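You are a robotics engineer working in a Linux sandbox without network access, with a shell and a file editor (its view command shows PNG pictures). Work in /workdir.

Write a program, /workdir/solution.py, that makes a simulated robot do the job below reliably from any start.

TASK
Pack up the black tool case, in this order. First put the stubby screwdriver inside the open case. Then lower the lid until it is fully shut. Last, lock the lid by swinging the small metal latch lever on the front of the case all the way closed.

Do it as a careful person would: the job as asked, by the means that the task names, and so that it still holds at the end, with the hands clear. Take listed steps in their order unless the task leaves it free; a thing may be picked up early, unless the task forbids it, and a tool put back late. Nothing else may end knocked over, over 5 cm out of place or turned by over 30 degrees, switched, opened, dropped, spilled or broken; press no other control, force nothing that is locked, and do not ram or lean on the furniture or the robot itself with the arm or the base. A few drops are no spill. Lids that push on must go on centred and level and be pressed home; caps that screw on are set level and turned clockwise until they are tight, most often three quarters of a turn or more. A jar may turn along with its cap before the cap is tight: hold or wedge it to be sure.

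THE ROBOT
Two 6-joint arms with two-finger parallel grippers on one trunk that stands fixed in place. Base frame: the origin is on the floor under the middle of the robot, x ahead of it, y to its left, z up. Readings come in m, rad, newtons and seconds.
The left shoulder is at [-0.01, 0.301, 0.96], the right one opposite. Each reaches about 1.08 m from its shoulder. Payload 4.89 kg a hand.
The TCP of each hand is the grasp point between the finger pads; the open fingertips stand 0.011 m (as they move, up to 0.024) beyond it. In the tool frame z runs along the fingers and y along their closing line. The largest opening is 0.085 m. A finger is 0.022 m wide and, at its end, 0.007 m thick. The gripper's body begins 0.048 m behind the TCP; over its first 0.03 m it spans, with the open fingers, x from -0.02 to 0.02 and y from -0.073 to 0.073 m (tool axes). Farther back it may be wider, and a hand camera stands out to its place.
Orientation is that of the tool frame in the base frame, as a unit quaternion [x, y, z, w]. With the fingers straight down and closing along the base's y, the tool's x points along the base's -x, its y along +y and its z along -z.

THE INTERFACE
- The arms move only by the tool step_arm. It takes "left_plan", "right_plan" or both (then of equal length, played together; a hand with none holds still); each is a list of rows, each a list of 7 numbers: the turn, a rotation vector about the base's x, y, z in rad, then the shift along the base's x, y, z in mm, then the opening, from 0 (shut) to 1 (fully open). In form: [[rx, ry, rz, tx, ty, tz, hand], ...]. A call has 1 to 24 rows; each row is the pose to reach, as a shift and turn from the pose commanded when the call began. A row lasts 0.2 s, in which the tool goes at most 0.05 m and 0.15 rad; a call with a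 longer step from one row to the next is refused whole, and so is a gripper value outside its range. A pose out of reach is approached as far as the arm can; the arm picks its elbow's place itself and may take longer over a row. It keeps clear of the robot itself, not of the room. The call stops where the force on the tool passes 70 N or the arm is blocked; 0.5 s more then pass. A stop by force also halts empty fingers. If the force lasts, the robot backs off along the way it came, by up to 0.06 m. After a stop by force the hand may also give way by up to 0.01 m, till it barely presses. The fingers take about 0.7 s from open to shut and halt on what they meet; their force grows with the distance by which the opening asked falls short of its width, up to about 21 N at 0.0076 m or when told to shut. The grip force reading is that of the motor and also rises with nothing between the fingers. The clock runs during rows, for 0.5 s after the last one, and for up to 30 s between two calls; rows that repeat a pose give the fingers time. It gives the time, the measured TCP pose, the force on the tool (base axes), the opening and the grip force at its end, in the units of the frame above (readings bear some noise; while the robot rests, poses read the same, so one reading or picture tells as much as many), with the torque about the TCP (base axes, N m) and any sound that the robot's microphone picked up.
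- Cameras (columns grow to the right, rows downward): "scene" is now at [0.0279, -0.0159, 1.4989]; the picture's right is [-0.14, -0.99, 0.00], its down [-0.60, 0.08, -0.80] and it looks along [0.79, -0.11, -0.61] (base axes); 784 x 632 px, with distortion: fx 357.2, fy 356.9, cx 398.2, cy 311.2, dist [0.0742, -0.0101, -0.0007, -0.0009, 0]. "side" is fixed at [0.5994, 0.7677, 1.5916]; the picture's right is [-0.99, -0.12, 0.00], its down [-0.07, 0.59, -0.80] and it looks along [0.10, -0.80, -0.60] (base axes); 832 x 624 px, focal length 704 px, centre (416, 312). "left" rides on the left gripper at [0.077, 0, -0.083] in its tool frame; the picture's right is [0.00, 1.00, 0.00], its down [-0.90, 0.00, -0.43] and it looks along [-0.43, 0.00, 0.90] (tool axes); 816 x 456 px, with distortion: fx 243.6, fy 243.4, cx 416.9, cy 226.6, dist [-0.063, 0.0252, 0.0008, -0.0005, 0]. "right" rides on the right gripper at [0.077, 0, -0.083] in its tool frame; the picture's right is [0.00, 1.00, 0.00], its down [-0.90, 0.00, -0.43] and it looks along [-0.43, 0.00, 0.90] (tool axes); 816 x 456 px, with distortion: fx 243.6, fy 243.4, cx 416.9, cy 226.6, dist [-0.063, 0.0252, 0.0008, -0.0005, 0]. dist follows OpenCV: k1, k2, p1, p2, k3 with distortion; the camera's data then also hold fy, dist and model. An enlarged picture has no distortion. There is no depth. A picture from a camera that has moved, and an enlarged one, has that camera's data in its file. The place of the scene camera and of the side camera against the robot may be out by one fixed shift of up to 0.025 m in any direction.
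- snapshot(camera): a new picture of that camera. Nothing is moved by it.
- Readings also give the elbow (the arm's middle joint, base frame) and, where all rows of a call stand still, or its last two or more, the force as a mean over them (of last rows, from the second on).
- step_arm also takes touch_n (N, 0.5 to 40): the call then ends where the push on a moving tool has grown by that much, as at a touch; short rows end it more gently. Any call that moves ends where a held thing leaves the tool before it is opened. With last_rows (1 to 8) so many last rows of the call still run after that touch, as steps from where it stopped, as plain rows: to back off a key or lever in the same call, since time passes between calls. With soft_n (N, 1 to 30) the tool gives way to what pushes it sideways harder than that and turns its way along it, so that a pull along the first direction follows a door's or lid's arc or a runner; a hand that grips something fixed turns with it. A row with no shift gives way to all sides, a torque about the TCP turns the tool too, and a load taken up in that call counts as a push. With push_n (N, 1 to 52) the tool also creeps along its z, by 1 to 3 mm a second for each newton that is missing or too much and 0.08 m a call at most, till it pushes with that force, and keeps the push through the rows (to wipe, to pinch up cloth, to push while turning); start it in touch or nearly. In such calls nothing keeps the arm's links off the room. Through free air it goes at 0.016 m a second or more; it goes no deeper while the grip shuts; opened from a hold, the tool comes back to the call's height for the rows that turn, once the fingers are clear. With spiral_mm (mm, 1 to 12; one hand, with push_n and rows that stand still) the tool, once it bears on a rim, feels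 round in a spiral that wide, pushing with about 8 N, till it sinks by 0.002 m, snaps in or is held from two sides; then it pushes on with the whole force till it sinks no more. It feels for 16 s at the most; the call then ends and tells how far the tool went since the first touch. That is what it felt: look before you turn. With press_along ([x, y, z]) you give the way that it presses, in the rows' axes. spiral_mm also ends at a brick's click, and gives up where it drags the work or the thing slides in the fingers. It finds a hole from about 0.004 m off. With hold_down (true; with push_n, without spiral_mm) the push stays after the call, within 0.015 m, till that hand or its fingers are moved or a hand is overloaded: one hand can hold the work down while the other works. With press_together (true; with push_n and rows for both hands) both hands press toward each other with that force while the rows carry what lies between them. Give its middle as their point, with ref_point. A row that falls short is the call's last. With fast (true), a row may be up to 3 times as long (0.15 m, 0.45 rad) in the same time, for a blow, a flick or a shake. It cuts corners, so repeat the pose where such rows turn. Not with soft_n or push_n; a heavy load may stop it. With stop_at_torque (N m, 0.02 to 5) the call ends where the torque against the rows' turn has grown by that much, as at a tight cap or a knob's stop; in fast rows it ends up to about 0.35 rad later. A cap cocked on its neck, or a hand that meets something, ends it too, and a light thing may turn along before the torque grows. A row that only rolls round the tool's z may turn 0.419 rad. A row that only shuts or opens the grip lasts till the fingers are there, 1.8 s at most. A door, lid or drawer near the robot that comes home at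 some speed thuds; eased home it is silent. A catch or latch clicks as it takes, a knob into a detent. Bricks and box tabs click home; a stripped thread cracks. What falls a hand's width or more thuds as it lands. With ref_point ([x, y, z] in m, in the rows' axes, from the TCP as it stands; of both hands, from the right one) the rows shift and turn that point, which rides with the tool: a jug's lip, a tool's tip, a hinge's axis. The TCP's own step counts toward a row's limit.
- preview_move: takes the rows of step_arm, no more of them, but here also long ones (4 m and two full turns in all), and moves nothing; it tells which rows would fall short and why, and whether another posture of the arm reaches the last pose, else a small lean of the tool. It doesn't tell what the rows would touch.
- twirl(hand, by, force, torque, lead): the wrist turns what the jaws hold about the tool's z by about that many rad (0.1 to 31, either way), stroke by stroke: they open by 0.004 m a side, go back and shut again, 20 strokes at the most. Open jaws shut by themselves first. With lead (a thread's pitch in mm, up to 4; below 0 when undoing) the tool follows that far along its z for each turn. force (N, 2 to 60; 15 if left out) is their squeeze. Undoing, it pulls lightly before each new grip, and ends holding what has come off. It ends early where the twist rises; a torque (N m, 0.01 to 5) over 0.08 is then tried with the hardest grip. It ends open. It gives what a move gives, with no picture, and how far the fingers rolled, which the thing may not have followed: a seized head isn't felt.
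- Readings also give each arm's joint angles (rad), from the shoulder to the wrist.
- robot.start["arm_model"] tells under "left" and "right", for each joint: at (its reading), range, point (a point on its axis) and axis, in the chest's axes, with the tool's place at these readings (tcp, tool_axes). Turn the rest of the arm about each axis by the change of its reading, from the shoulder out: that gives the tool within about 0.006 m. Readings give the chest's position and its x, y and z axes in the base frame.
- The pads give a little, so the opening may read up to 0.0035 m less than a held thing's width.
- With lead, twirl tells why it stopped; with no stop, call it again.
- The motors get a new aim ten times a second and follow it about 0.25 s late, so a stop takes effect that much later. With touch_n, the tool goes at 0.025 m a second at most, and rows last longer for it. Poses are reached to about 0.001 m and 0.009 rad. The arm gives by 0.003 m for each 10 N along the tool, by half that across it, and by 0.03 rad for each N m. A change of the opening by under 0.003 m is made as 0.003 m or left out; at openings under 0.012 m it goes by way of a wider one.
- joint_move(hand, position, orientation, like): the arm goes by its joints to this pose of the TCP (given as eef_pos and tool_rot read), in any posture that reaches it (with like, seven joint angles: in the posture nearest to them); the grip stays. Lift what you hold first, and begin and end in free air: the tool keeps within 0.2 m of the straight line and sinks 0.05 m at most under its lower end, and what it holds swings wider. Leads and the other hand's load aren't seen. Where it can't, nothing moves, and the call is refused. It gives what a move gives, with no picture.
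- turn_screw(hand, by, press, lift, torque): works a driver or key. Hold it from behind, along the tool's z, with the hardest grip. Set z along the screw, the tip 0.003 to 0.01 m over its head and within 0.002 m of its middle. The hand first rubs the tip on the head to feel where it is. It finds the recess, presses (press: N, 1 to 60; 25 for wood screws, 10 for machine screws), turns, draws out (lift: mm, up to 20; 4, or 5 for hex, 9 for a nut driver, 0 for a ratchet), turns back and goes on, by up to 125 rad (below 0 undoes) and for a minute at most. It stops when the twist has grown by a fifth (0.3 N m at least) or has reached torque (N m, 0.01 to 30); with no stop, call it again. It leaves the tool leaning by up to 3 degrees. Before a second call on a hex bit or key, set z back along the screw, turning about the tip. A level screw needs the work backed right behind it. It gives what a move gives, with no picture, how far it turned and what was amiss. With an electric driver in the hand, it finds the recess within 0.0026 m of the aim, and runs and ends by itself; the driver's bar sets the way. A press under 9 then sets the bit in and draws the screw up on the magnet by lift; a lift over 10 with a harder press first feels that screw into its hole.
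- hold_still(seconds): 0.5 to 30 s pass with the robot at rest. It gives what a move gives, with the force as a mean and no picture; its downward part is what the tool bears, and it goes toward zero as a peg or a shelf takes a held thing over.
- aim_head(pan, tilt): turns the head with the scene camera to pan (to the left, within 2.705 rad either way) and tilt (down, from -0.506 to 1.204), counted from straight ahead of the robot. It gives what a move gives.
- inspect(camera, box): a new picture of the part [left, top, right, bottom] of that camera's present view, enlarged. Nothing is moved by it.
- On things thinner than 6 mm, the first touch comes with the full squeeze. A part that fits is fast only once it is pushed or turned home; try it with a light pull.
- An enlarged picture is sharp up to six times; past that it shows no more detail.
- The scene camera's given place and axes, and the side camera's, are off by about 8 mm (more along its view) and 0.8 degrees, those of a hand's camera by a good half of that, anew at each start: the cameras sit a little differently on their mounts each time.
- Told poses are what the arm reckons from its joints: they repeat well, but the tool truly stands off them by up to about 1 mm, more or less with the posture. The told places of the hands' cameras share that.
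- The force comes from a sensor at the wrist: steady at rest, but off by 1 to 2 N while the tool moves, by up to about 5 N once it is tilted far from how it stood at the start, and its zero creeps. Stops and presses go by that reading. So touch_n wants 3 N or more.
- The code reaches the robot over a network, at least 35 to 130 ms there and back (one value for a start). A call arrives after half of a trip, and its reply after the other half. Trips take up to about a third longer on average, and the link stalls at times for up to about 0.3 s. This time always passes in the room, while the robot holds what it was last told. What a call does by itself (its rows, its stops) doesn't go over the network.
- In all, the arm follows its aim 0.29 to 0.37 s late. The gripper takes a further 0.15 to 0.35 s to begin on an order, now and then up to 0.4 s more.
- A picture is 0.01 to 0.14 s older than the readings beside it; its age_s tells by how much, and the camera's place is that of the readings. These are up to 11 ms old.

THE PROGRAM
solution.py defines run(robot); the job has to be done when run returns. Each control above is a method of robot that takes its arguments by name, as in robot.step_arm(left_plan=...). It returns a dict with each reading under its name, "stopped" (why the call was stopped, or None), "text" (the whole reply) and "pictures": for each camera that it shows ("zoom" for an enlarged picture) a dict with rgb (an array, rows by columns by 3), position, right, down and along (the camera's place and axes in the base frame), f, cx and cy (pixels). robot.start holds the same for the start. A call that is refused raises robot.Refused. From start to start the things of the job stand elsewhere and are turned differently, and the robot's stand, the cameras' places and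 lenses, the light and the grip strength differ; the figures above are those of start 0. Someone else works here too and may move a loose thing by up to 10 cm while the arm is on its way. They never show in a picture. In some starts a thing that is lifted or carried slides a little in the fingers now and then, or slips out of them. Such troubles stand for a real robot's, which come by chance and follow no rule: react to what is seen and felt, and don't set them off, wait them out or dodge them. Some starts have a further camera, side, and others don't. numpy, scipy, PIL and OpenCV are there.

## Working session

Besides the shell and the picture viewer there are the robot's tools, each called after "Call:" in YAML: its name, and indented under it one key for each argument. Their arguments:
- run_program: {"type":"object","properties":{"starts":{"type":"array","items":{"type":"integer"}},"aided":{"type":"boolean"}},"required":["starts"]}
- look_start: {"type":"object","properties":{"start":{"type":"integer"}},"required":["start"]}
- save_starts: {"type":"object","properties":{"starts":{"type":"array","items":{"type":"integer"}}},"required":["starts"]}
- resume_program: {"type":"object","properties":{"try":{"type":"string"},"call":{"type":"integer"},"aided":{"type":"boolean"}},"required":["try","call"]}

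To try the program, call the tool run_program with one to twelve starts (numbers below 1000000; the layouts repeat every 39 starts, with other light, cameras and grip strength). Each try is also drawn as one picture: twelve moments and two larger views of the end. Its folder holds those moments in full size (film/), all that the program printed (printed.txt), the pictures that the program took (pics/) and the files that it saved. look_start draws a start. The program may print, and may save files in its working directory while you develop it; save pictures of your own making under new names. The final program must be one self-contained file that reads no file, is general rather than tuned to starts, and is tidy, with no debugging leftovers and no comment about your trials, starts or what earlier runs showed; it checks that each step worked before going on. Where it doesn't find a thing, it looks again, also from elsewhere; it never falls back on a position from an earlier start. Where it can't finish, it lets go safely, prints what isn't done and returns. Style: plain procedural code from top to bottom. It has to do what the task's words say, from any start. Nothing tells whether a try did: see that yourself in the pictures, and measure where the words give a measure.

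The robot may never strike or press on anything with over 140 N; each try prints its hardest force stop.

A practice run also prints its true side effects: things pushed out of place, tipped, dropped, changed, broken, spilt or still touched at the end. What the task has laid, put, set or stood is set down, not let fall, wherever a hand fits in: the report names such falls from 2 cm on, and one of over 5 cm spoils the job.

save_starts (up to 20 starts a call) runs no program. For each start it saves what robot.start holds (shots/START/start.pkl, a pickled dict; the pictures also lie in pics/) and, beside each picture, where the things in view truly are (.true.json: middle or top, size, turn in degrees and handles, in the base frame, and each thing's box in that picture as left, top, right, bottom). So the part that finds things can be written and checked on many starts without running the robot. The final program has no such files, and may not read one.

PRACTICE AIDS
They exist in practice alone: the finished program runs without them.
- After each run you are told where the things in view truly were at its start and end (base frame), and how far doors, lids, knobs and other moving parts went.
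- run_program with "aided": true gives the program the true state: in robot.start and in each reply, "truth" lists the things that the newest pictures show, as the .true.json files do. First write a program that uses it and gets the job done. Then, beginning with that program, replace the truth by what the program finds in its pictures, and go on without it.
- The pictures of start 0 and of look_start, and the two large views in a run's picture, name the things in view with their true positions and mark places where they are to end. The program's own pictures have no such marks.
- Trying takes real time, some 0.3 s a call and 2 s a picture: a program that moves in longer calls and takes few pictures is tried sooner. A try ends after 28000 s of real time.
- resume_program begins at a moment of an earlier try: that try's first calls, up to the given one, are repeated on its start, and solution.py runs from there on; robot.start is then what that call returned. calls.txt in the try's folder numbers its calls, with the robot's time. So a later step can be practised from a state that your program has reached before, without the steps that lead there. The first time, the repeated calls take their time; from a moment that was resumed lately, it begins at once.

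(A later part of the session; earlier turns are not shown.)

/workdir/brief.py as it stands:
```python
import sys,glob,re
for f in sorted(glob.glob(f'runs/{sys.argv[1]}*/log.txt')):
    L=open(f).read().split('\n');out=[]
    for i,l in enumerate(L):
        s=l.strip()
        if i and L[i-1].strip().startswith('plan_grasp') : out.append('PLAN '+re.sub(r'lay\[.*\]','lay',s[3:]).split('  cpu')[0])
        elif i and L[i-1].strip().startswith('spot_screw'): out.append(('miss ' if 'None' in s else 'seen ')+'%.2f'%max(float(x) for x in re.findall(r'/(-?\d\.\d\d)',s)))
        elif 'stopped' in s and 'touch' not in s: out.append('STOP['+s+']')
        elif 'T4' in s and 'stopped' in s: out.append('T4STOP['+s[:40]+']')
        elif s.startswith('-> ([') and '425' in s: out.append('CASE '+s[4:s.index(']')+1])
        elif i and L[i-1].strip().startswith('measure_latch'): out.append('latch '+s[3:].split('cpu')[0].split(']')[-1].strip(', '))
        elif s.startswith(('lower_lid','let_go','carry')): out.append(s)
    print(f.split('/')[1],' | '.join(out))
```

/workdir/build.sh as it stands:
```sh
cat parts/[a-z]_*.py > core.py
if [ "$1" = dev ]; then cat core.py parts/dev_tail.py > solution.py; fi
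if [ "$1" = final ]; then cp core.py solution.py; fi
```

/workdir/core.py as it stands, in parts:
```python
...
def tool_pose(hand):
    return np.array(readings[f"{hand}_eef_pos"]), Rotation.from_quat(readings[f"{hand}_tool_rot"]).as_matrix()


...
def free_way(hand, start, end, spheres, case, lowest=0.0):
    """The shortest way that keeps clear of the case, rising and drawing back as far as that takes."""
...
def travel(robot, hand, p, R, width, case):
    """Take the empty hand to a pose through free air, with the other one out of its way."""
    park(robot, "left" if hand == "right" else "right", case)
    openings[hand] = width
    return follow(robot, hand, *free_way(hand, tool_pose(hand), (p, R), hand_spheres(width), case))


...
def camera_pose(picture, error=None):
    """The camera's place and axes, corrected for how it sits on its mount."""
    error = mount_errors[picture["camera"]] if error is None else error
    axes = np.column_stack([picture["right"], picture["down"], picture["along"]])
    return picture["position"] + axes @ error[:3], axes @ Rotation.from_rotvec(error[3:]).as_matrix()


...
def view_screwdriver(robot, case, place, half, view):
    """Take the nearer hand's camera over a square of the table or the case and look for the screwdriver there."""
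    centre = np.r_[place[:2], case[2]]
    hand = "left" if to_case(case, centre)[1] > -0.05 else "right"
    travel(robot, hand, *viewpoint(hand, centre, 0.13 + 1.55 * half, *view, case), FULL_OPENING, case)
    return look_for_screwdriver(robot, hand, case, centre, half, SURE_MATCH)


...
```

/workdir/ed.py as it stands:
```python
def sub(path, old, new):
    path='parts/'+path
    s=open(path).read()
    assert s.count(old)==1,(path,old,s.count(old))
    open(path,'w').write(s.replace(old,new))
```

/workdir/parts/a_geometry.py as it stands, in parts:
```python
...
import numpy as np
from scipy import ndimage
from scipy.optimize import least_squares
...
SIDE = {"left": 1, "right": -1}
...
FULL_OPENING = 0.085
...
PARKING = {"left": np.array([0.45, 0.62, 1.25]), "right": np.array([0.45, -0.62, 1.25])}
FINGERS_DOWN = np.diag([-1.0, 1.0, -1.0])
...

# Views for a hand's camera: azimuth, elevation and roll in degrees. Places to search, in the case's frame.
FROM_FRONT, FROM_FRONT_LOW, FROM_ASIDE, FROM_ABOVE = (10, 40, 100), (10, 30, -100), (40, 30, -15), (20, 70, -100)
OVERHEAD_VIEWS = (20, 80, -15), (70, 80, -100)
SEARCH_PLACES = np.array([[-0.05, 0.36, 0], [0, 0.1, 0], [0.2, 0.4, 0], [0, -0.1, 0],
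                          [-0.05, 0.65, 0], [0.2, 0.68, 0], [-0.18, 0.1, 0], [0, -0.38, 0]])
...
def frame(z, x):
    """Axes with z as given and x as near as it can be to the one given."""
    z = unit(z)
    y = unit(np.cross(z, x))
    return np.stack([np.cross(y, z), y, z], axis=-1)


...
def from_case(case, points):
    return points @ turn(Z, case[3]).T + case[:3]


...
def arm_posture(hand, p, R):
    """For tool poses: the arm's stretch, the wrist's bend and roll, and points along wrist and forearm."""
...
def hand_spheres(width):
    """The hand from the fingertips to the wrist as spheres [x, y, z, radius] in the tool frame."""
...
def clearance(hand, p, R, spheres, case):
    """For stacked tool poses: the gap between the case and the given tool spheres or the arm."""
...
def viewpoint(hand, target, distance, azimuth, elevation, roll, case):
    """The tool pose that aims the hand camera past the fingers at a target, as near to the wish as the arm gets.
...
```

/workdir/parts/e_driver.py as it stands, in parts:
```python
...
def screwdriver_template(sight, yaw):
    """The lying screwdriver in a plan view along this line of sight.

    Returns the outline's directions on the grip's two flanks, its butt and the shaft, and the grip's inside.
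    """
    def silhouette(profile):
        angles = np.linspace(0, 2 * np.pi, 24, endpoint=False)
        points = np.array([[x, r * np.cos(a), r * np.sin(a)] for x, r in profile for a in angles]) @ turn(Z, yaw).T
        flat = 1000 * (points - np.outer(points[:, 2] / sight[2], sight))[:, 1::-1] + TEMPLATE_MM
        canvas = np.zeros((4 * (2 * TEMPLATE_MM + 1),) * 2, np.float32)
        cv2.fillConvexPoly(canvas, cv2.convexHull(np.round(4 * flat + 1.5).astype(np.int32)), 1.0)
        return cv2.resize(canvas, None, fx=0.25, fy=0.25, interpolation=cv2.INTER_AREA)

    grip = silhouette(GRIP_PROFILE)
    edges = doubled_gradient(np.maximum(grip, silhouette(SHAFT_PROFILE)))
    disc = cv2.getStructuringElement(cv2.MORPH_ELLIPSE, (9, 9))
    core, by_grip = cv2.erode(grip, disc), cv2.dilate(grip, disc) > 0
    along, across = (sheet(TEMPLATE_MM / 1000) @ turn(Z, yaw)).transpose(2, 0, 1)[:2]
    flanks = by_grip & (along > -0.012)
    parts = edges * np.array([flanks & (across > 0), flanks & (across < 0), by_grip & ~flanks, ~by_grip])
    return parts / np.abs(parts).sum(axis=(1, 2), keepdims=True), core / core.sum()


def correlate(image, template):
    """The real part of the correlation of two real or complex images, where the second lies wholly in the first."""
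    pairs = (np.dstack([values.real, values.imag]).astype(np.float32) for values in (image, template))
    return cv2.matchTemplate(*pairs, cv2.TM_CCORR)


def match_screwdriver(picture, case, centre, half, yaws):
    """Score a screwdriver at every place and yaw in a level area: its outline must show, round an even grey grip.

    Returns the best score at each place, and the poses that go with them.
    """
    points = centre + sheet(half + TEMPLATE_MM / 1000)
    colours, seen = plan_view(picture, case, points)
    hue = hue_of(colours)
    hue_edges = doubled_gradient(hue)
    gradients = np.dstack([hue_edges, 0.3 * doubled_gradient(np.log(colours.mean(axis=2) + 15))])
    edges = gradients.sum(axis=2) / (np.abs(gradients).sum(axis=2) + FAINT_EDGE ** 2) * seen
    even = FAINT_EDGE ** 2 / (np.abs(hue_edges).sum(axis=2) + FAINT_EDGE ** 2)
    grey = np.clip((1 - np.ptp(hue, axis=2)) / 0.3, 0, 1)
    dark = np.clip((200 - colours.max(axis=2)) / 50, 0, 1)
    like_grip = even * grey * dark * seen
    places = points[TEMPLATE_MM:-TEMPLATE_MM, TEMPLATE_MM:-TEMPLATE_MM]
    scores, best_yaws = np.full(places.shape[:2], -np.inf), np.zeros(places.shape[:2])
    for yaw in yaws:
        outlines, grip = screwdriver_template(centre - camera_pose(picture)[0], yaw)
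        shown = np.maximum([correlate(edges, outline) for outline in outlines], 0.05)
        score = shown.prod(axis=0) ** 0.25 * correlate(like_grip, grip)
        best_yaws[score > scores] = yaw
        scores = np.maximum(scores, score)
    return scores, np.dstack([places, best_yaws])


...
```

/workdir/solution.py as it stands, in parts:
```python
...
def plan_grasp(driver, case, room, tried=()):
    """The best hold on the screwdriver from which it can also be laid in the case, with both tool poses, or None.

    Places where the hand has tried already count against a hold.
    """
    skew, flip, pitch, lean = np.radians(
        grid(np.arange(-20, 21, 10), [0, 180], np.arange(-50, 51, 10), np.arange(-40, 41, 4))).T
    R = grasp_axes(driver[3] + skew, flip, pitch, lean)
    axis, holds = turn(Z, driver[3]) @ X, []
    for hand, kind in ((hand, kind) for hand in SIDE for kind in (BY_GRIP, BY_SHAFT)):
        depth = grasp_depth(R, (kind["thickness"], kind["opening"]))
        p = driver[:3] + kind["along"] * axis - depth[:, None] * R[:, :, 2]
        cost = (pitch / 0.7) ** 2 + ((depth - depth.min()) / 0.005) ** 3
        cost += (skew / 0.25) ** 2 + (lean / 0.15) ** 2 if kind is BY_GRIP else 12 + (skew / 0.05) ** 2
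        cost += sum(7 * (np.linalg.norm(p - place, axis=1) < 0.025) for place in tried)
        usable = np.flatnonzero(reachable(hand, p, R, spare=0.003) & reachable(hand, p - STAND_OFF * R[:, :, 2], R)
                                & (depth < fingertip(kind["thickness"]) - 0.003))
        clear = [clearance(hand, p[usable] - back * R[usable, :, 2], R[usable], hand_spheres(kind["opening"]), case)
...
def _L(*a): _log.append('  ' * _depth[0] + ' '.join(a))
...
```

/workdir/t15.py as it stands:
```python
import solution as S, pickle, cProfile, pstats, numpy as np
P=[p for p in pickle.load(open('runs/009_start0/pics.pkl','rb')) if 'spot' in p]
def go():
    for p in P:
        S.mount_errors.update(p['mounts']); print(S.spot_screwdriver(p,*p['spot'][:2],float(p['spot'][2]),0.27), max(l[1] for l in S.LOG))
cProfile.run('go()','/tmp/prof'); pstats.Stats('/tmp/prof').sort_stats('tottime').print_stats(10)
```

```bash
cd /workdir && python3 - <<'EOF'
from ed import sub
s=open('parts/e_driver.py').read()
sub('e_driver.py', s[s.index('def correlate'):s.index('def match_screwdriver')], '')
sub('e_driver.py','''    like_grip = even * grey * dark * seen
''','''    size = [fft.next_fast_len(len(points))] * 2
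    spectra = fft.fft2(np.array([edges] * 4 + [even * grey * dark * seen], np.complex64), size)
''')
sub('e_driver.py','''        outlines, grip = screwdriver_template(centre - camera_pose(picture)[0], yaw)
        shown = np.maximum([correlate(edges, outline) for outline in outlines], 0.05)
        score = shown.prod(axis=0) ** 0.25 * correlate(like_grip, grip)
''','''        template = screwdriver_template(centre - camera_pose(picture)[0], yaw)
        shown = fft.ifft2(spectra * fft.fft2(template, size).conj())[:, :len(places), :len(places)].real
        score = np.maximum(shown[:4], 0.05).prod(axis=0) ** 0.25 * shown[4]
''')
sub('e_driver.py','''    Returns the outline's directions on the grip's two flanks, its butt and the shaft, and the grip's inside.
''','''    Returns five layers: the outline's directions on the grip's two flanks, its butt and the shaft; the grip's inside.
''')
sub('e_driver.py','''    return parts / np.abs(parts).sum(axis=(1, 2), keepdims=True), core / core.sum()
''','''    layers = np.array([*parts, core], np.complex64)
    return layers / np.abs(layers).sum(axis=(1, 2), keepdims=True)
''')
sub('a_geometry.py','from scipy import ndimage','from scipy import fft, ndimage')
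EOF
sh build.sh dev; python3 t15.py | cut -c1-150
```

```text
[0.97874532 0.21222167 0.77579634 1.15191731] 0.4800671935081482
[0.97674532 0.21422167 0.77579634 1.04719755] 0.5195046067237854
[0.97674532 0.21522167 0.77579634 1.01229097] 0.5248333811759949
[ 0.9464     -0.0687      0.78379634  5.41052068] 0.49271515011787415
Thu Dec 24 02:00:50 2026    /tmp/prof

         165653 function calls (165551 primitive calls) in 12.254 seconds

   Ordered by: internal time
   List reduced from 242 to 10 due to restriction <10>

   ncalls  tottime  percall  cumtime  percall filename:lineno(function)
     1000    6.803    0.007    6.803    0.007 {built-in method scipy.fft._pocketfft.pypocketfft.c2c}
       16    1.198    0.075   12.172    0.761 /workdir/solution.py:516(match_screwdriver)
     1600    0.592    0.000    0.592    0.000 {method 'reduce' of 'numpy.ufunc' objects}
      492    0.504    0.001    2.144    0.004 /workdir/solution.py:492(screwdriver_template)
      504    0.446    0.001    0.446    0.001 {method 'conj' of 'numpy.ndarray' objects}
      984    0.405    0.000    0.986    0.001 /workdir/solution.py:497(silhouette)
      984    0.270    0.000    0.270    0.000 {resize}
     1564    0.206    0.000    0.206    0.000 {built-in method numpy.zeros}
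     7772    0.130    0.000    0.130    0.000 {built-in method numpy.array}
```

```bash
cd /workdir && sh build.sh dev && sed -i 's/for kind in (BY_GRIP, BY_SHAFT)/for kind in (BY_SHAFT,)/' solution.py && grep -n "BY_SHAFT,)" solution.py
```

```text
632:    for hand, kind in ((hand, kind) for hand in SIDE for kind in (BY_SHAFT,)):
```

Call:
run_program:
  starts: [0,18,35,9,32,14]
  aided: true

```text
start 0: the program ran to its end; ended at 268 s after 98 calls; force stops 0; side effects: none; picture: runs/010_start0/film.png
truly, at the start (base frame, m): stubby screwdriver middle [0.99, 0.236, 0.776], turned 59.0 degrees; tool case top [0.97, -0.15, 0.768], turned -90.0 degrees; tool case lid middle [1.093, -0.15, 1.001], turned to 80.0 degrees (shut 0.0, open 105.0); tool case latch middle [0.843, -0.319, 0.858], turned to 80.0 degrees (shut 0.0, open 80.0)
truly, at the end (base frame, m): stubby screwdriver middle [0.933, -0.055, 0.784], turned -45.0 degrees; tool case top [0.97, -0.15, 0.768], turned -90.0 degrees; tool case lid middle [0.969, -0.15, 0.907], turned to -0.0 degrees (shut 0.0, open 105.0); tool case latch middle [0.843, -0.29, 0.881], turned to -0.0 degrees (shut 0.0, open 80.0)
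truly, parts that move: tool case lid turns from 0 (shut) to 105 (open) degrees: 80 at the start, -0 to 80.1 on the way, -0 at the end; tool case latch turns from 0 (shut) to 80 (open) degrees: 80 at the start, -0 to 80 on the way, -0 at the end
Done: the screwdriver is in the case, the lid is shut and the latch is closed.

start 18: the program ran to its end; ended at 255 s after 97 calls; force stops 0; side effects: none; picture: runs/010_start18/film.png
truly, at the start (base frame, m): stubby screwdriver middle [1.024, 0.262, 0.776], turned 23.0 degrees; tool case top [0.92, -0.15, 0.768], turned -90.0 degrees; tool case lid middle [1.043, -0.15, 1.001], turned to 80.0 degrees (shut 0.0, open 105.0); tool case latch middle [0.793, -0.319, 0.858], turned to 80.0 degrees (shut 0.0, open 80.0)
truly, at the end (base frame, m): stubby screwdriver middle [0.913, -0.114, 0.784], turned -45.0 degrees; tool case top [0.92, -0.15, 0.768], turned -90.0 degrees; tool case lid middle [0.919, -0.15, 0.907], turned to -0.0 degrees (shut 0.0, open 105.0); tool case latch middle [0.793, -0.29, 0.881], turned to -0.0 degrees (shut 0.0, open 80.0)
truly, parts that move: tool case lid turns from 0 (shut) to 105 (open) degrees: 80 at the start, -0 to 80.1 on the way, -0 at the end; tool case latch turns from 0 (shut) to 80 (open) degrees: 80 at the start, -0 to 80 on the way, -0 at the end
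Done: the screwdriver is in the case, the lid is shut and the latch is closed.

start 35: the program ran to its end; ended at 271 s after 98 calls; force stops 0; side effects: none; picture: runs/010_start35/film.png
truly, at the start (base frame, m): stubby screwdriver middle [0.991, 0.386, 0.776], turned 169.0 degrees; tool case top [0.82, -0.1, 0.768], turned -90.0 degrees; tool case lid middle [0.943, -0.1, 1.001], turned to 80.0 degrees (shut 0.0, open 105.0); tool case latch middle [0.693, -0.269, 0.858], turned to 80.0 degrees (shut 0.0, open 80.0)
truly, at the end (base frame, m): stubby screwdriver middle [0.802, -0.035, 0.784], turned -74.0 degrees; tool case top [0.82, -0.1, 0.768], turned -90.0 degrees; tool case lid middle [0.819, -0.1, 0.907], turned to -0.0 degrees (shut 0.0, open 105.0); tool case latch middle [0.693, -0.24, 0.881], turned to -0.0 degrees (shut 0.0, open 80.0)
truly, parts that move: tool case lid turns from 0 (shut) to 105 (open) degrees: 80 at the start, -0 to 80.1 on the way, -0 at the end; tool case latch turns from 0 (shut) to 80 (open) degrees: 80 at the start, -0 to 80 on the way, -0 at the end
Done: the screwdriver is in the case, the lid is shut and the latch is closed.

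start 9: the program ran to its end; ended at 374 s after 132 calls; force stops 0; side effects: none; picture: runs/010_start9/film.png
truly, at the start (base frame, m): stubby screwdriver middle [0.994, 0.131, 0.776], turned 45.0 degrees; tool case top [0.92, -0.15, 0.768], turned -90.0 degrees; tool case lid middle [1.043, -0.15, 1.001], turned to 80.0 degrees (shut 0.0, open 105.0); tool case latch middle [0.793, -0.319, 0.858], turned to 80.0 degrees (shut 0.0, open 80.0)
truly, at the end (base frame, m): stubby screwdriver middle [0.922, -0.127, 0.784], turned 25.0 degrees; tool case top [0.92, -0.15, 0.768], turned -90.0 degrees; tool case lid middle [0.919, -0.15, 0.907], turned to -0.0 degrees (shut 0.0, open 105.0); tool case latch middle [0.793, -0.29, 0.881], turned to -0.0 degrees (shut 0.0, open 80.0)
truly, parts that move: tool case lid turns from 0 (shut) to 105 (open) degrees: 80 at the start, -0 to 80.3 on the way, -0 at the end; tool case latch turns from 0 (shut) to 80 (open) degrees: 80 at the start, -0 to 80 on the way, -0 at the end
Done: the screwdriver is in the case, the lid is shut and the latch is closed.

start 32: the program ran to its end; ended at 271 s after 96 calls; force stops 0; side effects: none; picture: runs/010_start32/film.png
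truly, at the start (base frame, m): stubby screwdriver middle [1.021, 0.177, 0.776], turned -103.0 degrees; tool case top [0.92, -0.15, 0.768], turned -90.0 degrees; tool case lid middle [1.043, -0.15, 1.001], turned to 80.0 degrees (shut 0.0, open 105.0); tool case latch middle [0.793, -0.319, 0.858], turned to 80.0 degrees (shut 0.0, open 80.0)
truly, at the end (base frame, m): stubby screwdriver middle [0.943, -0.121, 0.784], turned -146.0 degrees; tool case top [0.92, -0.15, 0.768], turned -90.0 degrees; tool case lid middle [0.919, -0.15, 0.907], turned to -0.0 degrees (shut 0.0, open 105.0); tool case latch middle [0.793, -0.29, 0.881], turned to -0.0 degrees (shut 0.0, open 80.0)
truly, parts that move: tool case lid turns from 0 (shut) to 105 (open) degrees: 80 at the start, -0 to 80.2 on the way, -0 at the end; tool case latch turns from 0 (shut) to 80 (open) degrees: 80 at the start, -0 to 80 on the way, -0 at the end
Done: the screwdriver is in the case, the lid is shut and the latch is closed.

start 14: the program ran to its end; ended at 255 s after 95 calls; force stops 0; side effects: none; picture: runs/010_start14/film.png
truly, at the start (base frame, m): stubby screwdriver middle [0.728, 0.491, 0.776], turned 131.0 degrees; tool case top [0.87, -0.05, 0.768], turned -90.0 degrees; tool case lid middle [0.993, -0.05, 1.001], turned to 80.0 degrees (shut 0.0, open 105.0); tool case latch middle [0.743, -0.219, 0.858], turned to 80.0 degrees (shut 0.0, open 80.0)
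truly, at the end (base frame, m): stubby screwdriver middle [0.857, 0.015, 0.784], turned -75.0 degrees; tool case top [0.87, -0.05, 0.768], turned -90.0 degrees; tool case lid middle [0.869, -0.05, 0.907], turned to -0.0 degrees (shut 0.0, open 105.0); tool case latch middle [0.743, -0.19, 0.881], turned to -0.0 degrees (shut 0.0, open 80.0)
truly, parts that move: tool case lid turns from 0 (shut) to 105 (open) degrees: 80 at the start, -0 to 80.1 on the way, -0 at the end; tool case latch turns from 0 (shut) to 80 (open) degrees: 80 at the start, -0 to 80 on the way, -0 at the end
Done: the screwdriver is in the case, the lid is shut and the latch is closed.
```

```bash
cd /workdir && python3 brief.py 010 && for s in 9 0; do sed -n '/^stow_screw/,/^shut_lid/p' runs/010_start$s/log.txt | cut -c1-150 | grep -v 'spot_screwdriver (\|fit_case ('; done
```

```text
010_start0 CASE [ 0.9688 -0.151   0.7601 -0.0008  1.3962] | seen 0.48 | seen 0.52 | PLAN left/shaft pitch30 lean4 skew0 depth15 cost13.7 lay lean10 | seen 0.55 | carry | let_go | seen 0.40 | lower_lid | latch 1.4137) | latch 0.0175)
010_start14 CASE [ 0.8707 -0.0498  0.7604  0.0016  1.3962] | seen 0.57 | seen 0.65 | PLAN left/shaft pitch0 lean0 skew-0 depth10 cost12.0 lay lean0 | seen 0.59 | carry | let_go | seen 0.51 | lower_lid | latch 1.3963) | latch 0.0000)
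010_start18 CASE [ 0.9193 -0.151   0.7598 -0.0012  1.3956] | seen 0.44 | seen 0.54 | PLAN left/shaft pitch30 lean0 skew-0 depth14 cost13.1 lay lean0 | seen 0.52 | carry | let_go | seen 0.50 | lower_lid | latch 1.3963) | latch 0.0000)
010_start32 CASE [ 0.9193 -0.1497  0.7603  0.0005  1.3971] | seen 0.47 | seen 0.53 | PLAN left/shaft pitch0 lean20 skew-0 depth15 cost13.0 lay lean30 | seen 0.57 | carry | let_go | seen 0.47 | lower_lid | latch 1.4137) | latch 0.0000)
010_start35 CASE [ 0.8187 -0.1     0.76    0.0007  1.3966] | seen 0.56 | seen 0.56 | PLAN left/shaft pitch0 lean0 skew-0 depth10 cost12.0 lay lean0 | seen 0.48 | carry | let_go | seen 0.49 | lower_lid | latch 1.4137) | latch 0.0175)
010_start9 CASE [ 0.9203 -0.1504  0.7601  0.0008  1.3971] | seen 0.38 | seen 0.46 | PLAN left/shaft pitch0 lean-20 skew-0 depth15 cost13.0 lay lean30 | seen 0.47 | STOP[126.4 L 8  [1.0028 0.1569 0.8096] F [1.4, 0.0, -0.9] w 0.0 stopped in row 4 (left hand): the held thing left the tool] | seen 0.48 | PLAN left/shaft pitch0 lean-20 skew-0 depth15 cost20.0 lay lean30 | seen 0.49 | STOP[161.3 L 8  [1.0027 0.1551 0.8086] F [1.0, 0.7, -1.1] w 0.0 stopped in row 4 (left hand): the held thing left the tool] | seen 0.49 | PLAN left/shaft pitch0 lean-24 skew-0 depth16 cost27.6 lay lean30 | seen 0.47 | seen 0.53 | PLAN left/shaft pitch10 lean20 skew0 depth17 cost35.5 lay lean30 | seen 0.70 | carry | let_go | seen 0.47 | lower_lid | latch 1.3963) | latch 0.0000)
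stow_screwdriver 
  find_screwdriver 
    93.3 R 19  [ 0.4494 -0.6197  1.2501] F [0.2, -0.3, -0.1] w 0.0  
    -> [0.9769 0.1106 0.7766 0.8727] 0.00/0.38 0.00/0.17 0.00/0.20 cpu 7.1
    106.1 L 22  [0.9434 0.1817 0.9727] F [0.9, 0.8, -0.2] w 0.0851  
    -> [0.9769 0.1126 0.7766 0.8029] 0.00/0.46 0.00/0.20 0.00/0.19 cpu 4.4
  -> [0.9769 0.1126 0.7766 0.8029]  cpu 11.8
  plan_grasp 
  -> left/shaft pitch0 lean-20 skew-0 depth15 cost13.0 lay[ 0.9165 -0.1238  0.7977] lean30  cpu 0.3
  pick_up 
    114.3 L 10  [0.9883 0.1713 0.8657] F [1.4, 0.7, -0.7] w 0.0583  
    -> [0.9779 0.1116 0.7766 0.8378] 0.00/0.47 0.00/0.39 0.00/0.47 cpu 1.8
    118.3 L 3  [0.9883 0.1713 0.8657] F [0.9, 0.9, -0.5] w 0.0191  
    123.5 L 22 T4 [1.0078 0.1521 0.791 ] F [1.4, 0.1, -0.4] w 0.0191  
    TRUTH ['stubby screwdriver', 44.0, 1, [[0.977, 0.112, 0.776]]]
    125.2 L 3  [1.0078 0.1521 0.7912] F [1.1, 0.2, 0.0] w 0.0059  
    TRUTH ['stubby screwdriver', 44.0, 0, [[0.976, 0.11, 0.776]]]
    126.4 L 8  [1.0028 0.1569 0.8096] F [1.4, 0.0, -0.9] w 0.0 stopped in row 4 (left hand): the held thing left the tool 
  -> False  cpu 2.0
  find_screwdriver 
    133.3 L 24  [0.9262 0.1488 0.9848] F [1.4, -0.2, -1.1] w 0.0851  
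    135.9 L 9  [0.9062 0.1468 1.0297] F [1.4, -0.8, -1.5] w 0.0851  
    -> [0.9768 0.1099 0.7766 0.8029] 0.00/0.48 0.00/0.38 0.00/0.44 cpu 4.1
  -> [0.9768 0.1099 0.7766 0.8029]  cpu 4.5
  plan_grasp 
  -> left/shaft pitch0 lean-20 skew-0 depth15 cost20.0 lay[ 0.9165 -0.1238  0.7977] lean30  cpu 0.2
  pick_up 
    146.6 L 24  [0.971  0.1643 0.9002] F [0.7, 0.2, -0.7] w 0.0581  
    149.1 L 9  [0.9881 0.169  0.8662] F [0.8, -0.1, -0.9] w 0.0581  
    -> [0.9778 0.1099 0.7766 0.8378] 0.00/0.49 0.00/0.43 0.00/0.49 cpu 1.6
    153.0 L 3  [0.9881 0.1689 0.8663] F [0.6, 0.0, -0.8] w 0.0191  
    158.4 L 23 T4 [1.0076 0.1506 0.7904] F [1.2, 0.6, -0.8] w 0.0191  
    TRUTH ['stubby screwdriver', 44.0, 1, [[0.976, 0.11, 0.776]]]
    160.1 L 3  [1.0077 0.1507 0.7907] F [2.5, 0.4, -0.1] w 0.0059  
    TRUTH ['stubby screwdriver', 38.0, 0, [[0.972, 0.112, 0.776]]]
    161.3 L 8  [1.0027 0.1551 0.8086] F [1.0, 0.7, -1.1] w 0.0 stopped in row 4 (left hand): the held thing left the tool 
  -> False  cpu 1.9
  find_screwdriver 
    167.9 L 24  [0.9257 0.1468 0.9836] F [0.6, 0.0, -1.6] w 0.0851  
    170.5 L 9  [0.9055 0.1448 1.0302] F [1.0, -0.2, -1.1] w 0.0851  
    -> [0.9717 0.1121 0.7766 0.6632] 0.00/0.49 0.00/0.37 0.00/0.12 cpu 3.4
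  -> [0.9717 0.1121 0.7766 0.6632]  cpu 3.7
  plan_grasp 
  -> left/shaft pitch0 lean-24 skew-0 depth16 cost27.6 lay[ 0.9163 -0.1235  0.7985] lean30  cpu 0.2
  pick_up 
    180.5 L 24  [0.9727 0.1683 0.8941] F [0.1, 0.7, -0.8] w 0.0583  
    182.9 L 8  [0.9876 0.1735 0.8643] F [1.1, 0.4, -0.7] w 0.0583  
    -> [0.9757 0.1121 0.7766 0.733 ] 0.00/0.47 0.00/0.47 0.00/0.42 cpu 1.3
    186.5 L 3  [0.9876 0.1735 0.8643] F [0.9, 0.4, -0.2] w 0.0191  
    191.7 L 22 T4 [1.0087 0.1507 0.791 ] F [1.3, 0.8, -0.1] w 0.0191  
    TRUTH ['stubby screwdriver', 30.0, 22, [[0.973, 0.108, 0.778]]]
    193.4 L 3  [1.0086 0.1508 0.7912] F [1.2, 0.6, -0.5] w 0.0  
    TRUTH ['stubby screwdriver', 19.0, 22, [[0.971, 0.111, 0.776]]]
    195.2 L 3  [1.0085 0.1508 0.7912] F [1.3, 0.2, -0.8] w 0.0187  
    197.4 L 7  [0.9989 0.164  0.8278] F [1.0, 0.4, -1.3] w 0.0187  
  -> False  cpu 1.6
  find_screwdriver 
    204.1 L 24  [0.9188 0.155  0.9937] F [1.5, 0.0, -1.3] w 0.0851  
    206.6 L 8  [0.9023 0.1538 1.0291] F [1.1, -0.3, -1.4] w 0.0851  
    -> [0.9719 0.112  0.7766 0.384 ] 0.00/0.53 0.00/0.52 0.00/0.13 cpu 4.0
  -> [0.9719 0.112  0.7766 0.384 ]  cpu 4.3
  plan_grasp 
  -> left/shaft pitch10 lean20 skew0 depth17 cost35.5 lay[ 0.9335 -0.1046  0.7991] lean30  cpu 0.4
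  pick_up 
    214.3 L 9  [0.9894 0.1548 0.8668] F [1.1, 0.1, -1.1] w 0.0583  
    -> [0.9719 0.111  0.7766 0.4189] 0.00/0.70 0.00/0.21 0.00/0.47 cpu 2.7
    219.1 L 3  [0.9894 0.1548 0.8668] F [1.1, 0.6, -1.0] w 0.0191  
    224.4 L 23 T4 [1.0128 0.1354 0.7917] F [1.0, -0.1, -0.3] w 0.0191  
    TRUTH ['stubby screwdriver', 18.0, 22, [[0.971, 0.112, 0.776]]]
    226.2 L 3  [1.0128 0.1354 0.7919] F [1.6, 0.2, 0.0] w 0.0059  
    TRUTH ['stubby screwdriver', 18.0, 23, [[0.96, 0.121, 0.814]]]
    228.4 L 7  [1.0016 0.145  0.8293] F [1.1, 0.6, -1.7] w 0.0059  
  -> True  cpu 2.9
  carry 
    TRUTH ['stubby screwdriver', 26.0, 13, [[0.853, -0.136, 0.946]]]
    232.1 L 14  [ 0.8897 -0.1045  0.9603] F [1.6, 0.7, -2.6] w 0.0059  
    TRUTH ['stubby screwdriver', 26.0, 13, [[0.897, -0.136, 0.824]]]
    238.4 L 6 T7 [ 0.934  -0.1043  0.8388] F [1.2, -0.2, -1.4] w 0.0059  
    TRUTH ['stubby screwdriver', 25.0, 14, [[0.897, -0.136, 0.784]]]
    243.4 L 23 T3 [ 0.9345 -0.1044  0.798 ] F [1.9, -0.5, 0.0] w 0.0059 stopped in row 22 (left hand): touch 
  -> True  cpu 0.1
  let_go 
    TRUTH ['stubby screwdriver', 25.0, 22, [[0.898, -0.138, 0.784]]]
    245.2 L 3  [ 0.9345 -0.1044  0.798 ] F [1.6, -0.4, -0.7] w 0.0161  
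    247.5 L 8  [ 0.9343 -0.1047  0.8382] F [1.4, 0.9, -1.7] w 0.0161  
  -> None  cpu 0.0
  find_screwdriver 
    253.4 L 24  [ 0.8769 -0.0716  1.0401] F [1.1, 0.1, -0.6] w 0.0851  
    258.6 L 22  [ 0.8627 -0.0363  1.0293] F [1.3, 0.2, -0.8] w 0.0851  
    -> [ 0.8993 -0.1387  0.7846  0.4887] 0.00/0.47 0.00/0.24 0.00/0.29 cpu 4.7
  -> [ 0.8993 -0.1387  0.7846  0.4887]  cpu 5.1
  measure_case 
    269.3 L 24  [0.4498 0.6194 1.25  ] F [0.9, 0.7, -0.5] w 0.0851  
    270.2 L 1  [0.45   0.6194 1.25  ] F [0.9, 0.7, 0.0] w 0.0851  
    275.0 R 14  [ 0.7158 -0.4016  1.1376] F [-1.0, 1.5, 0.4] w 0.0851  
    281.1 R 24  [ 0.5975 -0.1961  1.0981] F [-2.2, 0.7, -1.7] w 0.0851  
    283.3 R 7  [ 0.5776 -0.1599  1.0911] F [-2.0, 0.5, -2.1] w 0.0851  
    -> ([ 0.9199 -0.1506  0.7601  0.0001  1.3975], 0.9593)  cpu 1.6
  -> True  cpu 2.3
-> True  cpu 41.3
shut_lid 
stow_screwdriver 
  find_screwdriver 
    88.7 R 20  [ 0.4497 -0.62    1.25  ] F [0.3, 0.5, 0.8] w 0.0  
    -> [0.9782 0.212  0.7766 1.1519] 0.00/0.48 0.00/0.23 0.00/0.19 cpu 7.6
    102.2 L 24  [0.9111 0.1759 0.9729] F [-2.2, 0.7, -0.2] w 0.0851  
    103.4 L 2  [0.9112 0.1762 0.9736] F [-2.0, 0.6, -0.4] w 0.0851  
    -> [0.9762 0.214  0.7766 1.0472] 0.00/0.52 0.00/0.25 0.00/0.13 cpu 2.8
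  -> [0.9762 0.214  0.7766 1.0472]  cpu 10.7
  plan_grasp 
  -> left/shaft pitch30 lean4 skew0 depth15 cost13.7 lay[ 0.945  -0.0638  0.7978] lean10  cpu 2.3
  pick_up 
    111.5 L 8  [0.9722 0.2191 0.8587] F [-2.0, 1.6, 0.9] w 0.0583  
    -> [0.9752 0.214  0.7766 1.0123] 0.00/0.55 0.00/0.30 0.00/0.19 cpu 1.9
    115.7 L 3  [0.9722 0.2191 0.8587] F [-2.1, 1.8, 0.7] w 0.0192  
    120.8 L 22 T4 [0.9971 0.2493 0.7905] F [-2.2, 1.1, 0.7] w 0.0192  
    122.8 L 3  [0.9971 0.2493 0.7906] F [-2.2, 1.2, 0.8] w 0.0061  
    TRUTH ['stubby screwdriver', 60.0, 3, [[0.966, 0.197, 0.809]]]
    125.0 L 7  [0.9855 0.2334 0.8251] F [-2.1, 1.5, -0.3] w 0.0061  
  -> True  cpu 2.0
  carry 
    TRUTH ['stubby screwdriver', -158.0, 49, [[1.003, 0.093, 0.98]]]
    130.9 L 24  [0.9643 0.0808 0.9599] F [-2.7, 0.8, -1.8] w 0.0061  
    TRUTH ['stubby screwdriver', -44.0, 13, [[0.914, -0.038, 0.935]]]
    135.9 L 21  [ 0.9444 -0.0637  0.9599] F [-1.3, 0.9, -2.4] w 0.0061  
    TRUTH ['stubby screwdriver', -44.0, 7, [[0.914, -0.037, 0.818]]]
    141.9 L 6 T7 [ 0.9453 -0.0639  0.838 ] F [-1.4, 0.6, -2.2] w 0.0061  
    TRUTH ['stubby screwdriver', -45.0, 0, [[0.914, -0.037, 0.785]]]
    146.5 L 23 T3 [ 0.9454 -0.0642  0.7999] F [-1.0, 0.4, -1.6] w 0.0061 stopped in row 20 (left hand): touch 
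  -> True  cpu 0.4
  let_go 
    TRUTH ['stubby screwdriver', -45.0, 0, [[0.915, -0.036, 0.784]]]
    148.2 L 3  [ 0.9454 -0.0634  0.8004] F [-0.9, 0.6, -1.1] w 0.016  
    150.6 L 8  [ 0.9454 -0.0632  0.841 ] F [-0.8, -0.1, -1.9] w 0.016  
  -> None  cpu 0.0
  find_screwdriver 
    154.1 L 13  [0.873  0.0045 1.0293] F [-1.5, 0.9, -0.6] w 0.0851  
    -> [ 0.9144 -0.0352  0.7846  5.4454] 0.00/0.40 0.00/0.30 0.00/0.22 cpu 3.6
  -> [ 0.9144 -0.0352  0.7846  5.4454]  cpu 3.7
  measure_case 
    163.6 L 24  [0.4502 0.6199 1.2501] F [-0.6, 0.4, 0.1] w 0.0851  
    164.5 L 1  [0.4504 0.6199 1.2501] F [-0.6, 0.4, 0.1] w 0.0851  
    169.5 R 14  [ 0.7649 -0.4026  1.1378] F [-2.3, -0.3, 1.7] w 0.0851  
    175.6 R 24  [ 0.6456 -0.1968  1.0978] F [-1.5, 0.2, 1.9] w 0.0851  
    177.8 R 7  [ 0.6251 -0.1602  1.091 ] F [-1.0, 0.0, 1.7] w 0.0851  
    -> ([ 0.9689 -0.1514  0.7601 -0.0014  1.3942], 0.9306)  cpu 1.7
  -> True  cpu 2.2
-> True  cpu 21.3
shut_lid 
```

```bash
cd /workdir && python3 - <<'EOF'
from ed import sub
sub('a_geometry.py','''# Views for a hand's camera: azimuth, elevation and roll in degrees. Places to search, in the case's frame.
FROM_FRONT, FROM_FRONT_LOW, FROM_ASIDE, FROM_ABOVE = (10, 40, 100), (10, 30, -100), (40, 30, -15), (20, 70, -100)
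OVERHEAD_VIEWS = (20, 80, -15), (70, 80, -100)
''','''# Views for a hand's camera in degrees: azimuth, elevation and, for the case, the wrist's roll.
FROM_FRONT, FROM_ASIDE, FROM_ABOVE = (10, 35, 100), (40, 30, -15), (20, 70, -100)
OVERHEAD_VIEWS = (20, 80), (70, 65)
# Where to search for the screwdriver, in the case's frame.
''')
sub('g_survey.py','''    travel(robot, hand, *viewpoint(hand, centre, 0.13 + 1.55 * half, *view, case), FULL_OPENING, case)
''','''    roll = np.degrees(arm_posture(hand, *tool_pose(hand))["roll"])
    travel(robot, hand, *viewpoint(hand, centre, 0.13 + 1.55 * half, *view, roll, case), FULL_OPENING, case)
''')
EOF
sh build.sh dev; cat >> solution.py <<'EOF'
def _hack(name, d):
    fn = globals()[name]
    def w(robot, case, *a):
        case[:2] += d; _L('HACK', str(d))
        return fn(robot, case, *a)
    globals()[name] = w
_hack('stow_screwdriver', [-0.09, 0.0]); _hack('shut_lid', [-0.04, 0.07]); _hack('lock_latch', [-0.05, 0.06])
EOF
cat > t16.py <<'EOF'
from core import *
for cx,cy in ((.77,-.15),(.97,-.15),(.87,0),(.92,-.2)):
  for lid in (1.396,0):
    case=np.array([cx,cy,.76,0,lid])
    for hand in SIDE:
        cur=(PARKING[hand],FINGERS_DOWN);out=[]
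        for v in (FROM_FRONT,FROM_ASIDE,FROM_ABOVE):
            target = from_case(case, np.array([0.02, 0.0, 0.08 + 0.07 * np.sin(case[4])]))
            pose=viewpoint(hand,target,.5,*v,case); w=free_way(hand,cur,pose,hand_spheres(.085),case);cur=pose
            out.append((int(np.degrees(arm_posture(hand,*pose)['roll'])),len(w[0]),round(float(clearance(hand,*w,hand_spheres(.085),case).min()),3)))
        print(cx,cy,lid,hand,out)
EOF
python3 t16.py
```

```text
0.77 -0.15 1.396 left [(114, 21, 0.287), (-17, 19, 0.268), (-116, 19, 0.251)]
0.77 -0.15 1.396 right [(79, 20, 0.262), (-9, 8, 0.204), (-107, 36, 0.204)]
0.77 -0.15 0 left [(114, 21, 0.214), (-17, 19, 0.182), (-84, 16, 0.185)]
0.77 -0.15 0 right [(51, 16, 0.216), (-9, 7, 0.146), (-107, 36, 0.142)]
0.97 -0.15 1.396 left [(106, 21, 0.287), (-22, 19, 0.268), (-125, 20, 0.267)]
0.97 -0.15 1.396 right [(85, 18, 0.262), (-6, 12, 0.222), (-144, 31, 0.224)]
0.97 -0.15 0 left [(106, 21, 0.214), (-22, 19, 0.182), (-125, 20, 0.185)]
0.97 -0.15 0 right [(85, 18, 0.214), (-6, 12, 0.154), (-111, 27, 0.154)]
0.87 0 1.396 left [(99, 19, 0.287), (-13, 16, 0.256), (-98, 21, 0.232)]
0.87 0 1.396 right [(99, 19, 0.262), (-13, 16, 0.238), (-98, 21, 0.232)]
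0.87 0 0 left [(99, 19, 0.214), (-13, 16, 0.168), (-98, 21, 0.168)]
0.87 0 0 right [(99, 19, 0.214), (-13, 16, 0.168), (-98, 21, 0.168)]
0.92 -0.2 1.396 left [(110, 22, 0.287), (-17, 19, 0.268), (-120, 20, 0.267)]
0.92 -0.2 1.396 right [(113, 23, 0.266), (-17, 17, 0.219), (-114, 28, 0.224)]
0.92 -0.2 0 left [(110, 22, 0.214), (-17, 19, 0.182), (-120, 20, 0.185)]
0.92 -0.2 0 right [(113, 23, 0.213), (-17, 17, 0.153), (-114, 28, 0.154)]
```

Call:
run_program:
  starts: [1,14,19,32]
  aided: true

```text
start 1: the program ran to its end; ended at 157 s after 57 calls; force stops 0; side effects: none; picture: runs/011_start1/film.png
truly, at the start (base frame, m): stubby screwdriver middle [0.75, 0.2, 0.776], turned -90.0 degrees; tool case top [0.77, -0.15, 0.768], turned -90.0 degrees; tool case lid middle [0.893, -0.15, 1.001], turned to 80.0 degrees (shut 0.0, open 105.0); tool case latch middle [0.643, -0.319, 0.858], turned to 80.0 degrees (shut 0.0, open 80.0)
truly, at the end (base frame, m): stubby screwdriver middle [0.75, 0.202, 0.776], turned -91.0 degrees; tool case top [0.77, -0.15, 0.768], turned -90.0 degrees; tool case lid middle [0.893, -0.15, 1.001], turned to 80.0 degrees (shut 0.0, open 105.0); tool case latch middle [0.643, -0.319, 0.858], turned to 80.0 degrees (shut 0.0, open 80.0)
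truly, parts that move: tool case lid turns from 0 (shut) to 105 (open) degrees: 80 at the start, 80 to 80 on the way, 80 at the end; tool case latch turns from 0 (shut) to 80 (open) degrees: 80 at the start, 80 to 80 on the way, 80 at the end
Traceback (most recent call last):
  File "solution.py", line 1002, in run
    try: _run(_Robot(robot))
         ~~~~^^^^^^^^^^^^^^^
  File "solution.py", line 936, in run
    if not stow_screwdriver(robot, case, room):
           ~~~~~~~~~~~~~~~~^^^^^^^^^^^^^^^^^^^
  File "solution.py", line 1009, in w
    return fn(robot, case, *a)
  File "solution.py", line 971, in w
    try: r = fn(*a, **k)
             ~~^^^^^^^^^
  File "solution.py", line 820, in stow_screwdriver
    if lifted and not measure_case(robot, case):
                      ~~~~~~~~~~~~^^^^^^^^^^^^^
  File "solution.py", line 971, in w
    try: r = fn(*a, **k)
             ~~^^^^^^^^^
  File "solution.py", line 714, in measure_case
    pictures += [view_case(robot, "right", rough, view) for view in (FROM_ASIDE, FROM_FRONT_LOW)]
                                                                                 ^^^^^^^^^^^^^^
NameError: name 'FROM_FRONT_LOW' is not defined. Did you mean: 'FROM_FRONT'?

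start 14: the program ran to its end; ended at 153 s after 62 calls; force stops 0; side effects: none; picture: runs/011_start14/film.png
truly, at the start (base frame, m): stubby screwdriver middle [0.728, 0.491, 0.776], turned 131.0 degrees; tool case top [0.87, -0.05, 0.768], turned -90.0 degrees; tool case lid middle [0.993, -0.05, 1.001], turned to 80.0 degrees (shut 0.0, open 105.0); tool case latch middle [0.743, -0.219, 0.858], turned to 80.0 degrees (shut 0.0, open 80.0)
truly, at the end (base frame, m): stubby screwdriver middle [0.79, 0.243, 0.769], turned 121.0 degrees; tool case top [0.87, -0.05, 0.768], turned -90.0 degrees; tool case lid middle [0.993, -0.05, 1.001], turned to 80.0 degrees (shut 0.0, open 105.0); tool case latch middle [0.743, -0.219, 0.858], turned to 80.0 degrees (shut 0.0, open 80.0)
truly, parts that move: tool case lid turns from 0 (shut) to 105 (open) degrees: 80 at the start, 80 to 80 on the way, 80 at the end; tool case latch turns from 0 (shut) to 80 (open) degrees: 80 at the start, 80 to 80 on the way, 80 at the end
Traceback (most recent call last):
  File "solution.py", line 1002, in run
    try: _run(_Robot(robot))
         ~~~~^^^^^^^^^^^^^^^
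  File "solution.py", line 936, in run
    if not stow_screwdriver(robot, case, room):
           ~~~~~~~~~~~~~~~~^^^^^^^^^^^^^^^^^^^
  File "solution.py", line 1009, in w
    return fn(robot, case, *a)
  File "solution.py", line 971, in w
    try: r = fn(*a, **k)
             ~~^^^^^^^^^
  File "solution.py", line 820, in stow_screwdriver
    if lifted and not measure_case(robot, case):
                      ~~~~~~~~~~~~^^^^^^^^^^^^^
  File "solution.py", line 971, in w
    try: r = fn(*a, **k)
             ~~^^^^^^^^^
  File "solution.py", line 714, in measure_case
    pictures += [view_case(robot, "right", rough, view) for view in (FROM_ASIDE, FROM_FRONT_LOW)]
                                                                                 ^^^^^^^^^^^^^^
NameError: name 'FROM_FRONT_LOW' is not defined. Did you mean: 'FROM_FRONT'?

start 19: the program ran to its end; ended at 184 s after 70 calls; force stops 0; side effects: none; picture: runs/011_start19/film.png
truly, at the start (base frame, m): stubby screwdriver middle [0.79, 0.18, 0.776], turned 115.0 degrees; tool case top [0.77, -0.1, 0.768], turned -90.0 degrees; tool case lid middle [0.893, -0.1, 1.001], turned to 80.0 degrees (shut 0.0, open 105.0); tool case latch middle [0.643, -0.269, 0.858], turned to 80.0 degrees (shut 0.0, open 80.0)
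truly, at the end (base frame, m): stubby screwdriver middle [0.86, 0.215, 0.776], turned 127.0 degrees; tool case top [0.77, -0.1, 0.768], turned -90.0 degrees; tool case lid middle [0.893, -0.1, 1.001], turned to 80.0 degrees (shut 0.0, open 105.0); tool case latch middle [0.643, -0.269, 0.858], turned to 80.0 degrees (shut 0.0, open 80.0)
truly, parts that move: tool case lid turns from 0 (shut) to 105 (open) degrees: 80 at the start, 80 to 80 on the way, 80 at the end; tool case latch turns from 0 (shut) to 80 (open) degrees: 80 at the start, 80 to 80 on the way, 80 at the end
Traceback (most recent call last):
  File "solution.py", line 1002, in run
    try: _run(_Robot(robot))
         ~~~~^^^^^^^^^^^^^^^
  File "solution.py", line 936, in run
    if not stow_screwdriver(robot, case, room):
           ~~~~~~~~~~~~~~~~^^^^^^^^^^^^^^^^^^^
  File "solution.py", line 1009, in w
    return fn(robot, case, *a)
  File "solution.py", line 971, in w
    try: r = fn(*a, **k)
             ~~^^^^^^^^^
  File "solution.py", line 820, in stow_screwdriver
    if lifted and not measure_case(robot, case):
                      ~~~~~~~~~~~~^^^^^^^^^^^^^
  File "solution.py", line 971, in w
    try: r = fn(*a, **k)
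             ~~^^^^^^^^^
  File "solution.py", line 714, in measure_case
    pictures += [view_case(robot, "right", rough, view) for view in (FROM_ASIDE, FROM_FRONT_LOW)]
                                                                                 ^^^^^^^^^^^^^^
NameError: name 'FROM_FRONT_LOW' is not defined. Did you mean: 'FROM_FRONT'?

start 32: the program ran to its end; ended at 275 s after 107 calls; force stops 0; side effects: none; picture: runs/011_start32/film.png
truly, at the start (base frame, m): stubby screwdriver middle [1.021, 0.177, 0.776], turned -103.0 degrees; tool case top [0.92, -0.15, 0.768], turned -90.0 degrees; tool case lid middle [1.043, -0.15, 1.001], turned to 80.0 degrees (shut 0.0, open 105.0); tool case latch middle [0.793, -0.319, 0.858], turned to 80.0 degrees (shut 0.0, open 80.0)
truly, at the end (base frame, m): stubby screwdriver middle [1.077, 0.139, 0.776], turned -73.0 degrees; tool case top [0.92, -0.15, 0.768], turned -90.0 degrees; tool case lid middle [1.043, -0.15, 1.001], turned to 80.0 degrees (shut 0.0, open 105.0); tool case latch middle [0.793, -0.319, 0.858], turned to 80.0 degrees (shut 0.0, open 80.0)
truly, parts that move: tool case lid turns from 0 (shut) to 105 (open) degrees: 80 at the start, 80 to 80 on the way, 80 at the end; tool case latch turns from 0 (shut) to 80 (open) degrees: 80 at the start, 80 to 80 on the way, 80 at the end
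Not done: the screwdriver is not in the case, so the lid and the latch are left open.
```

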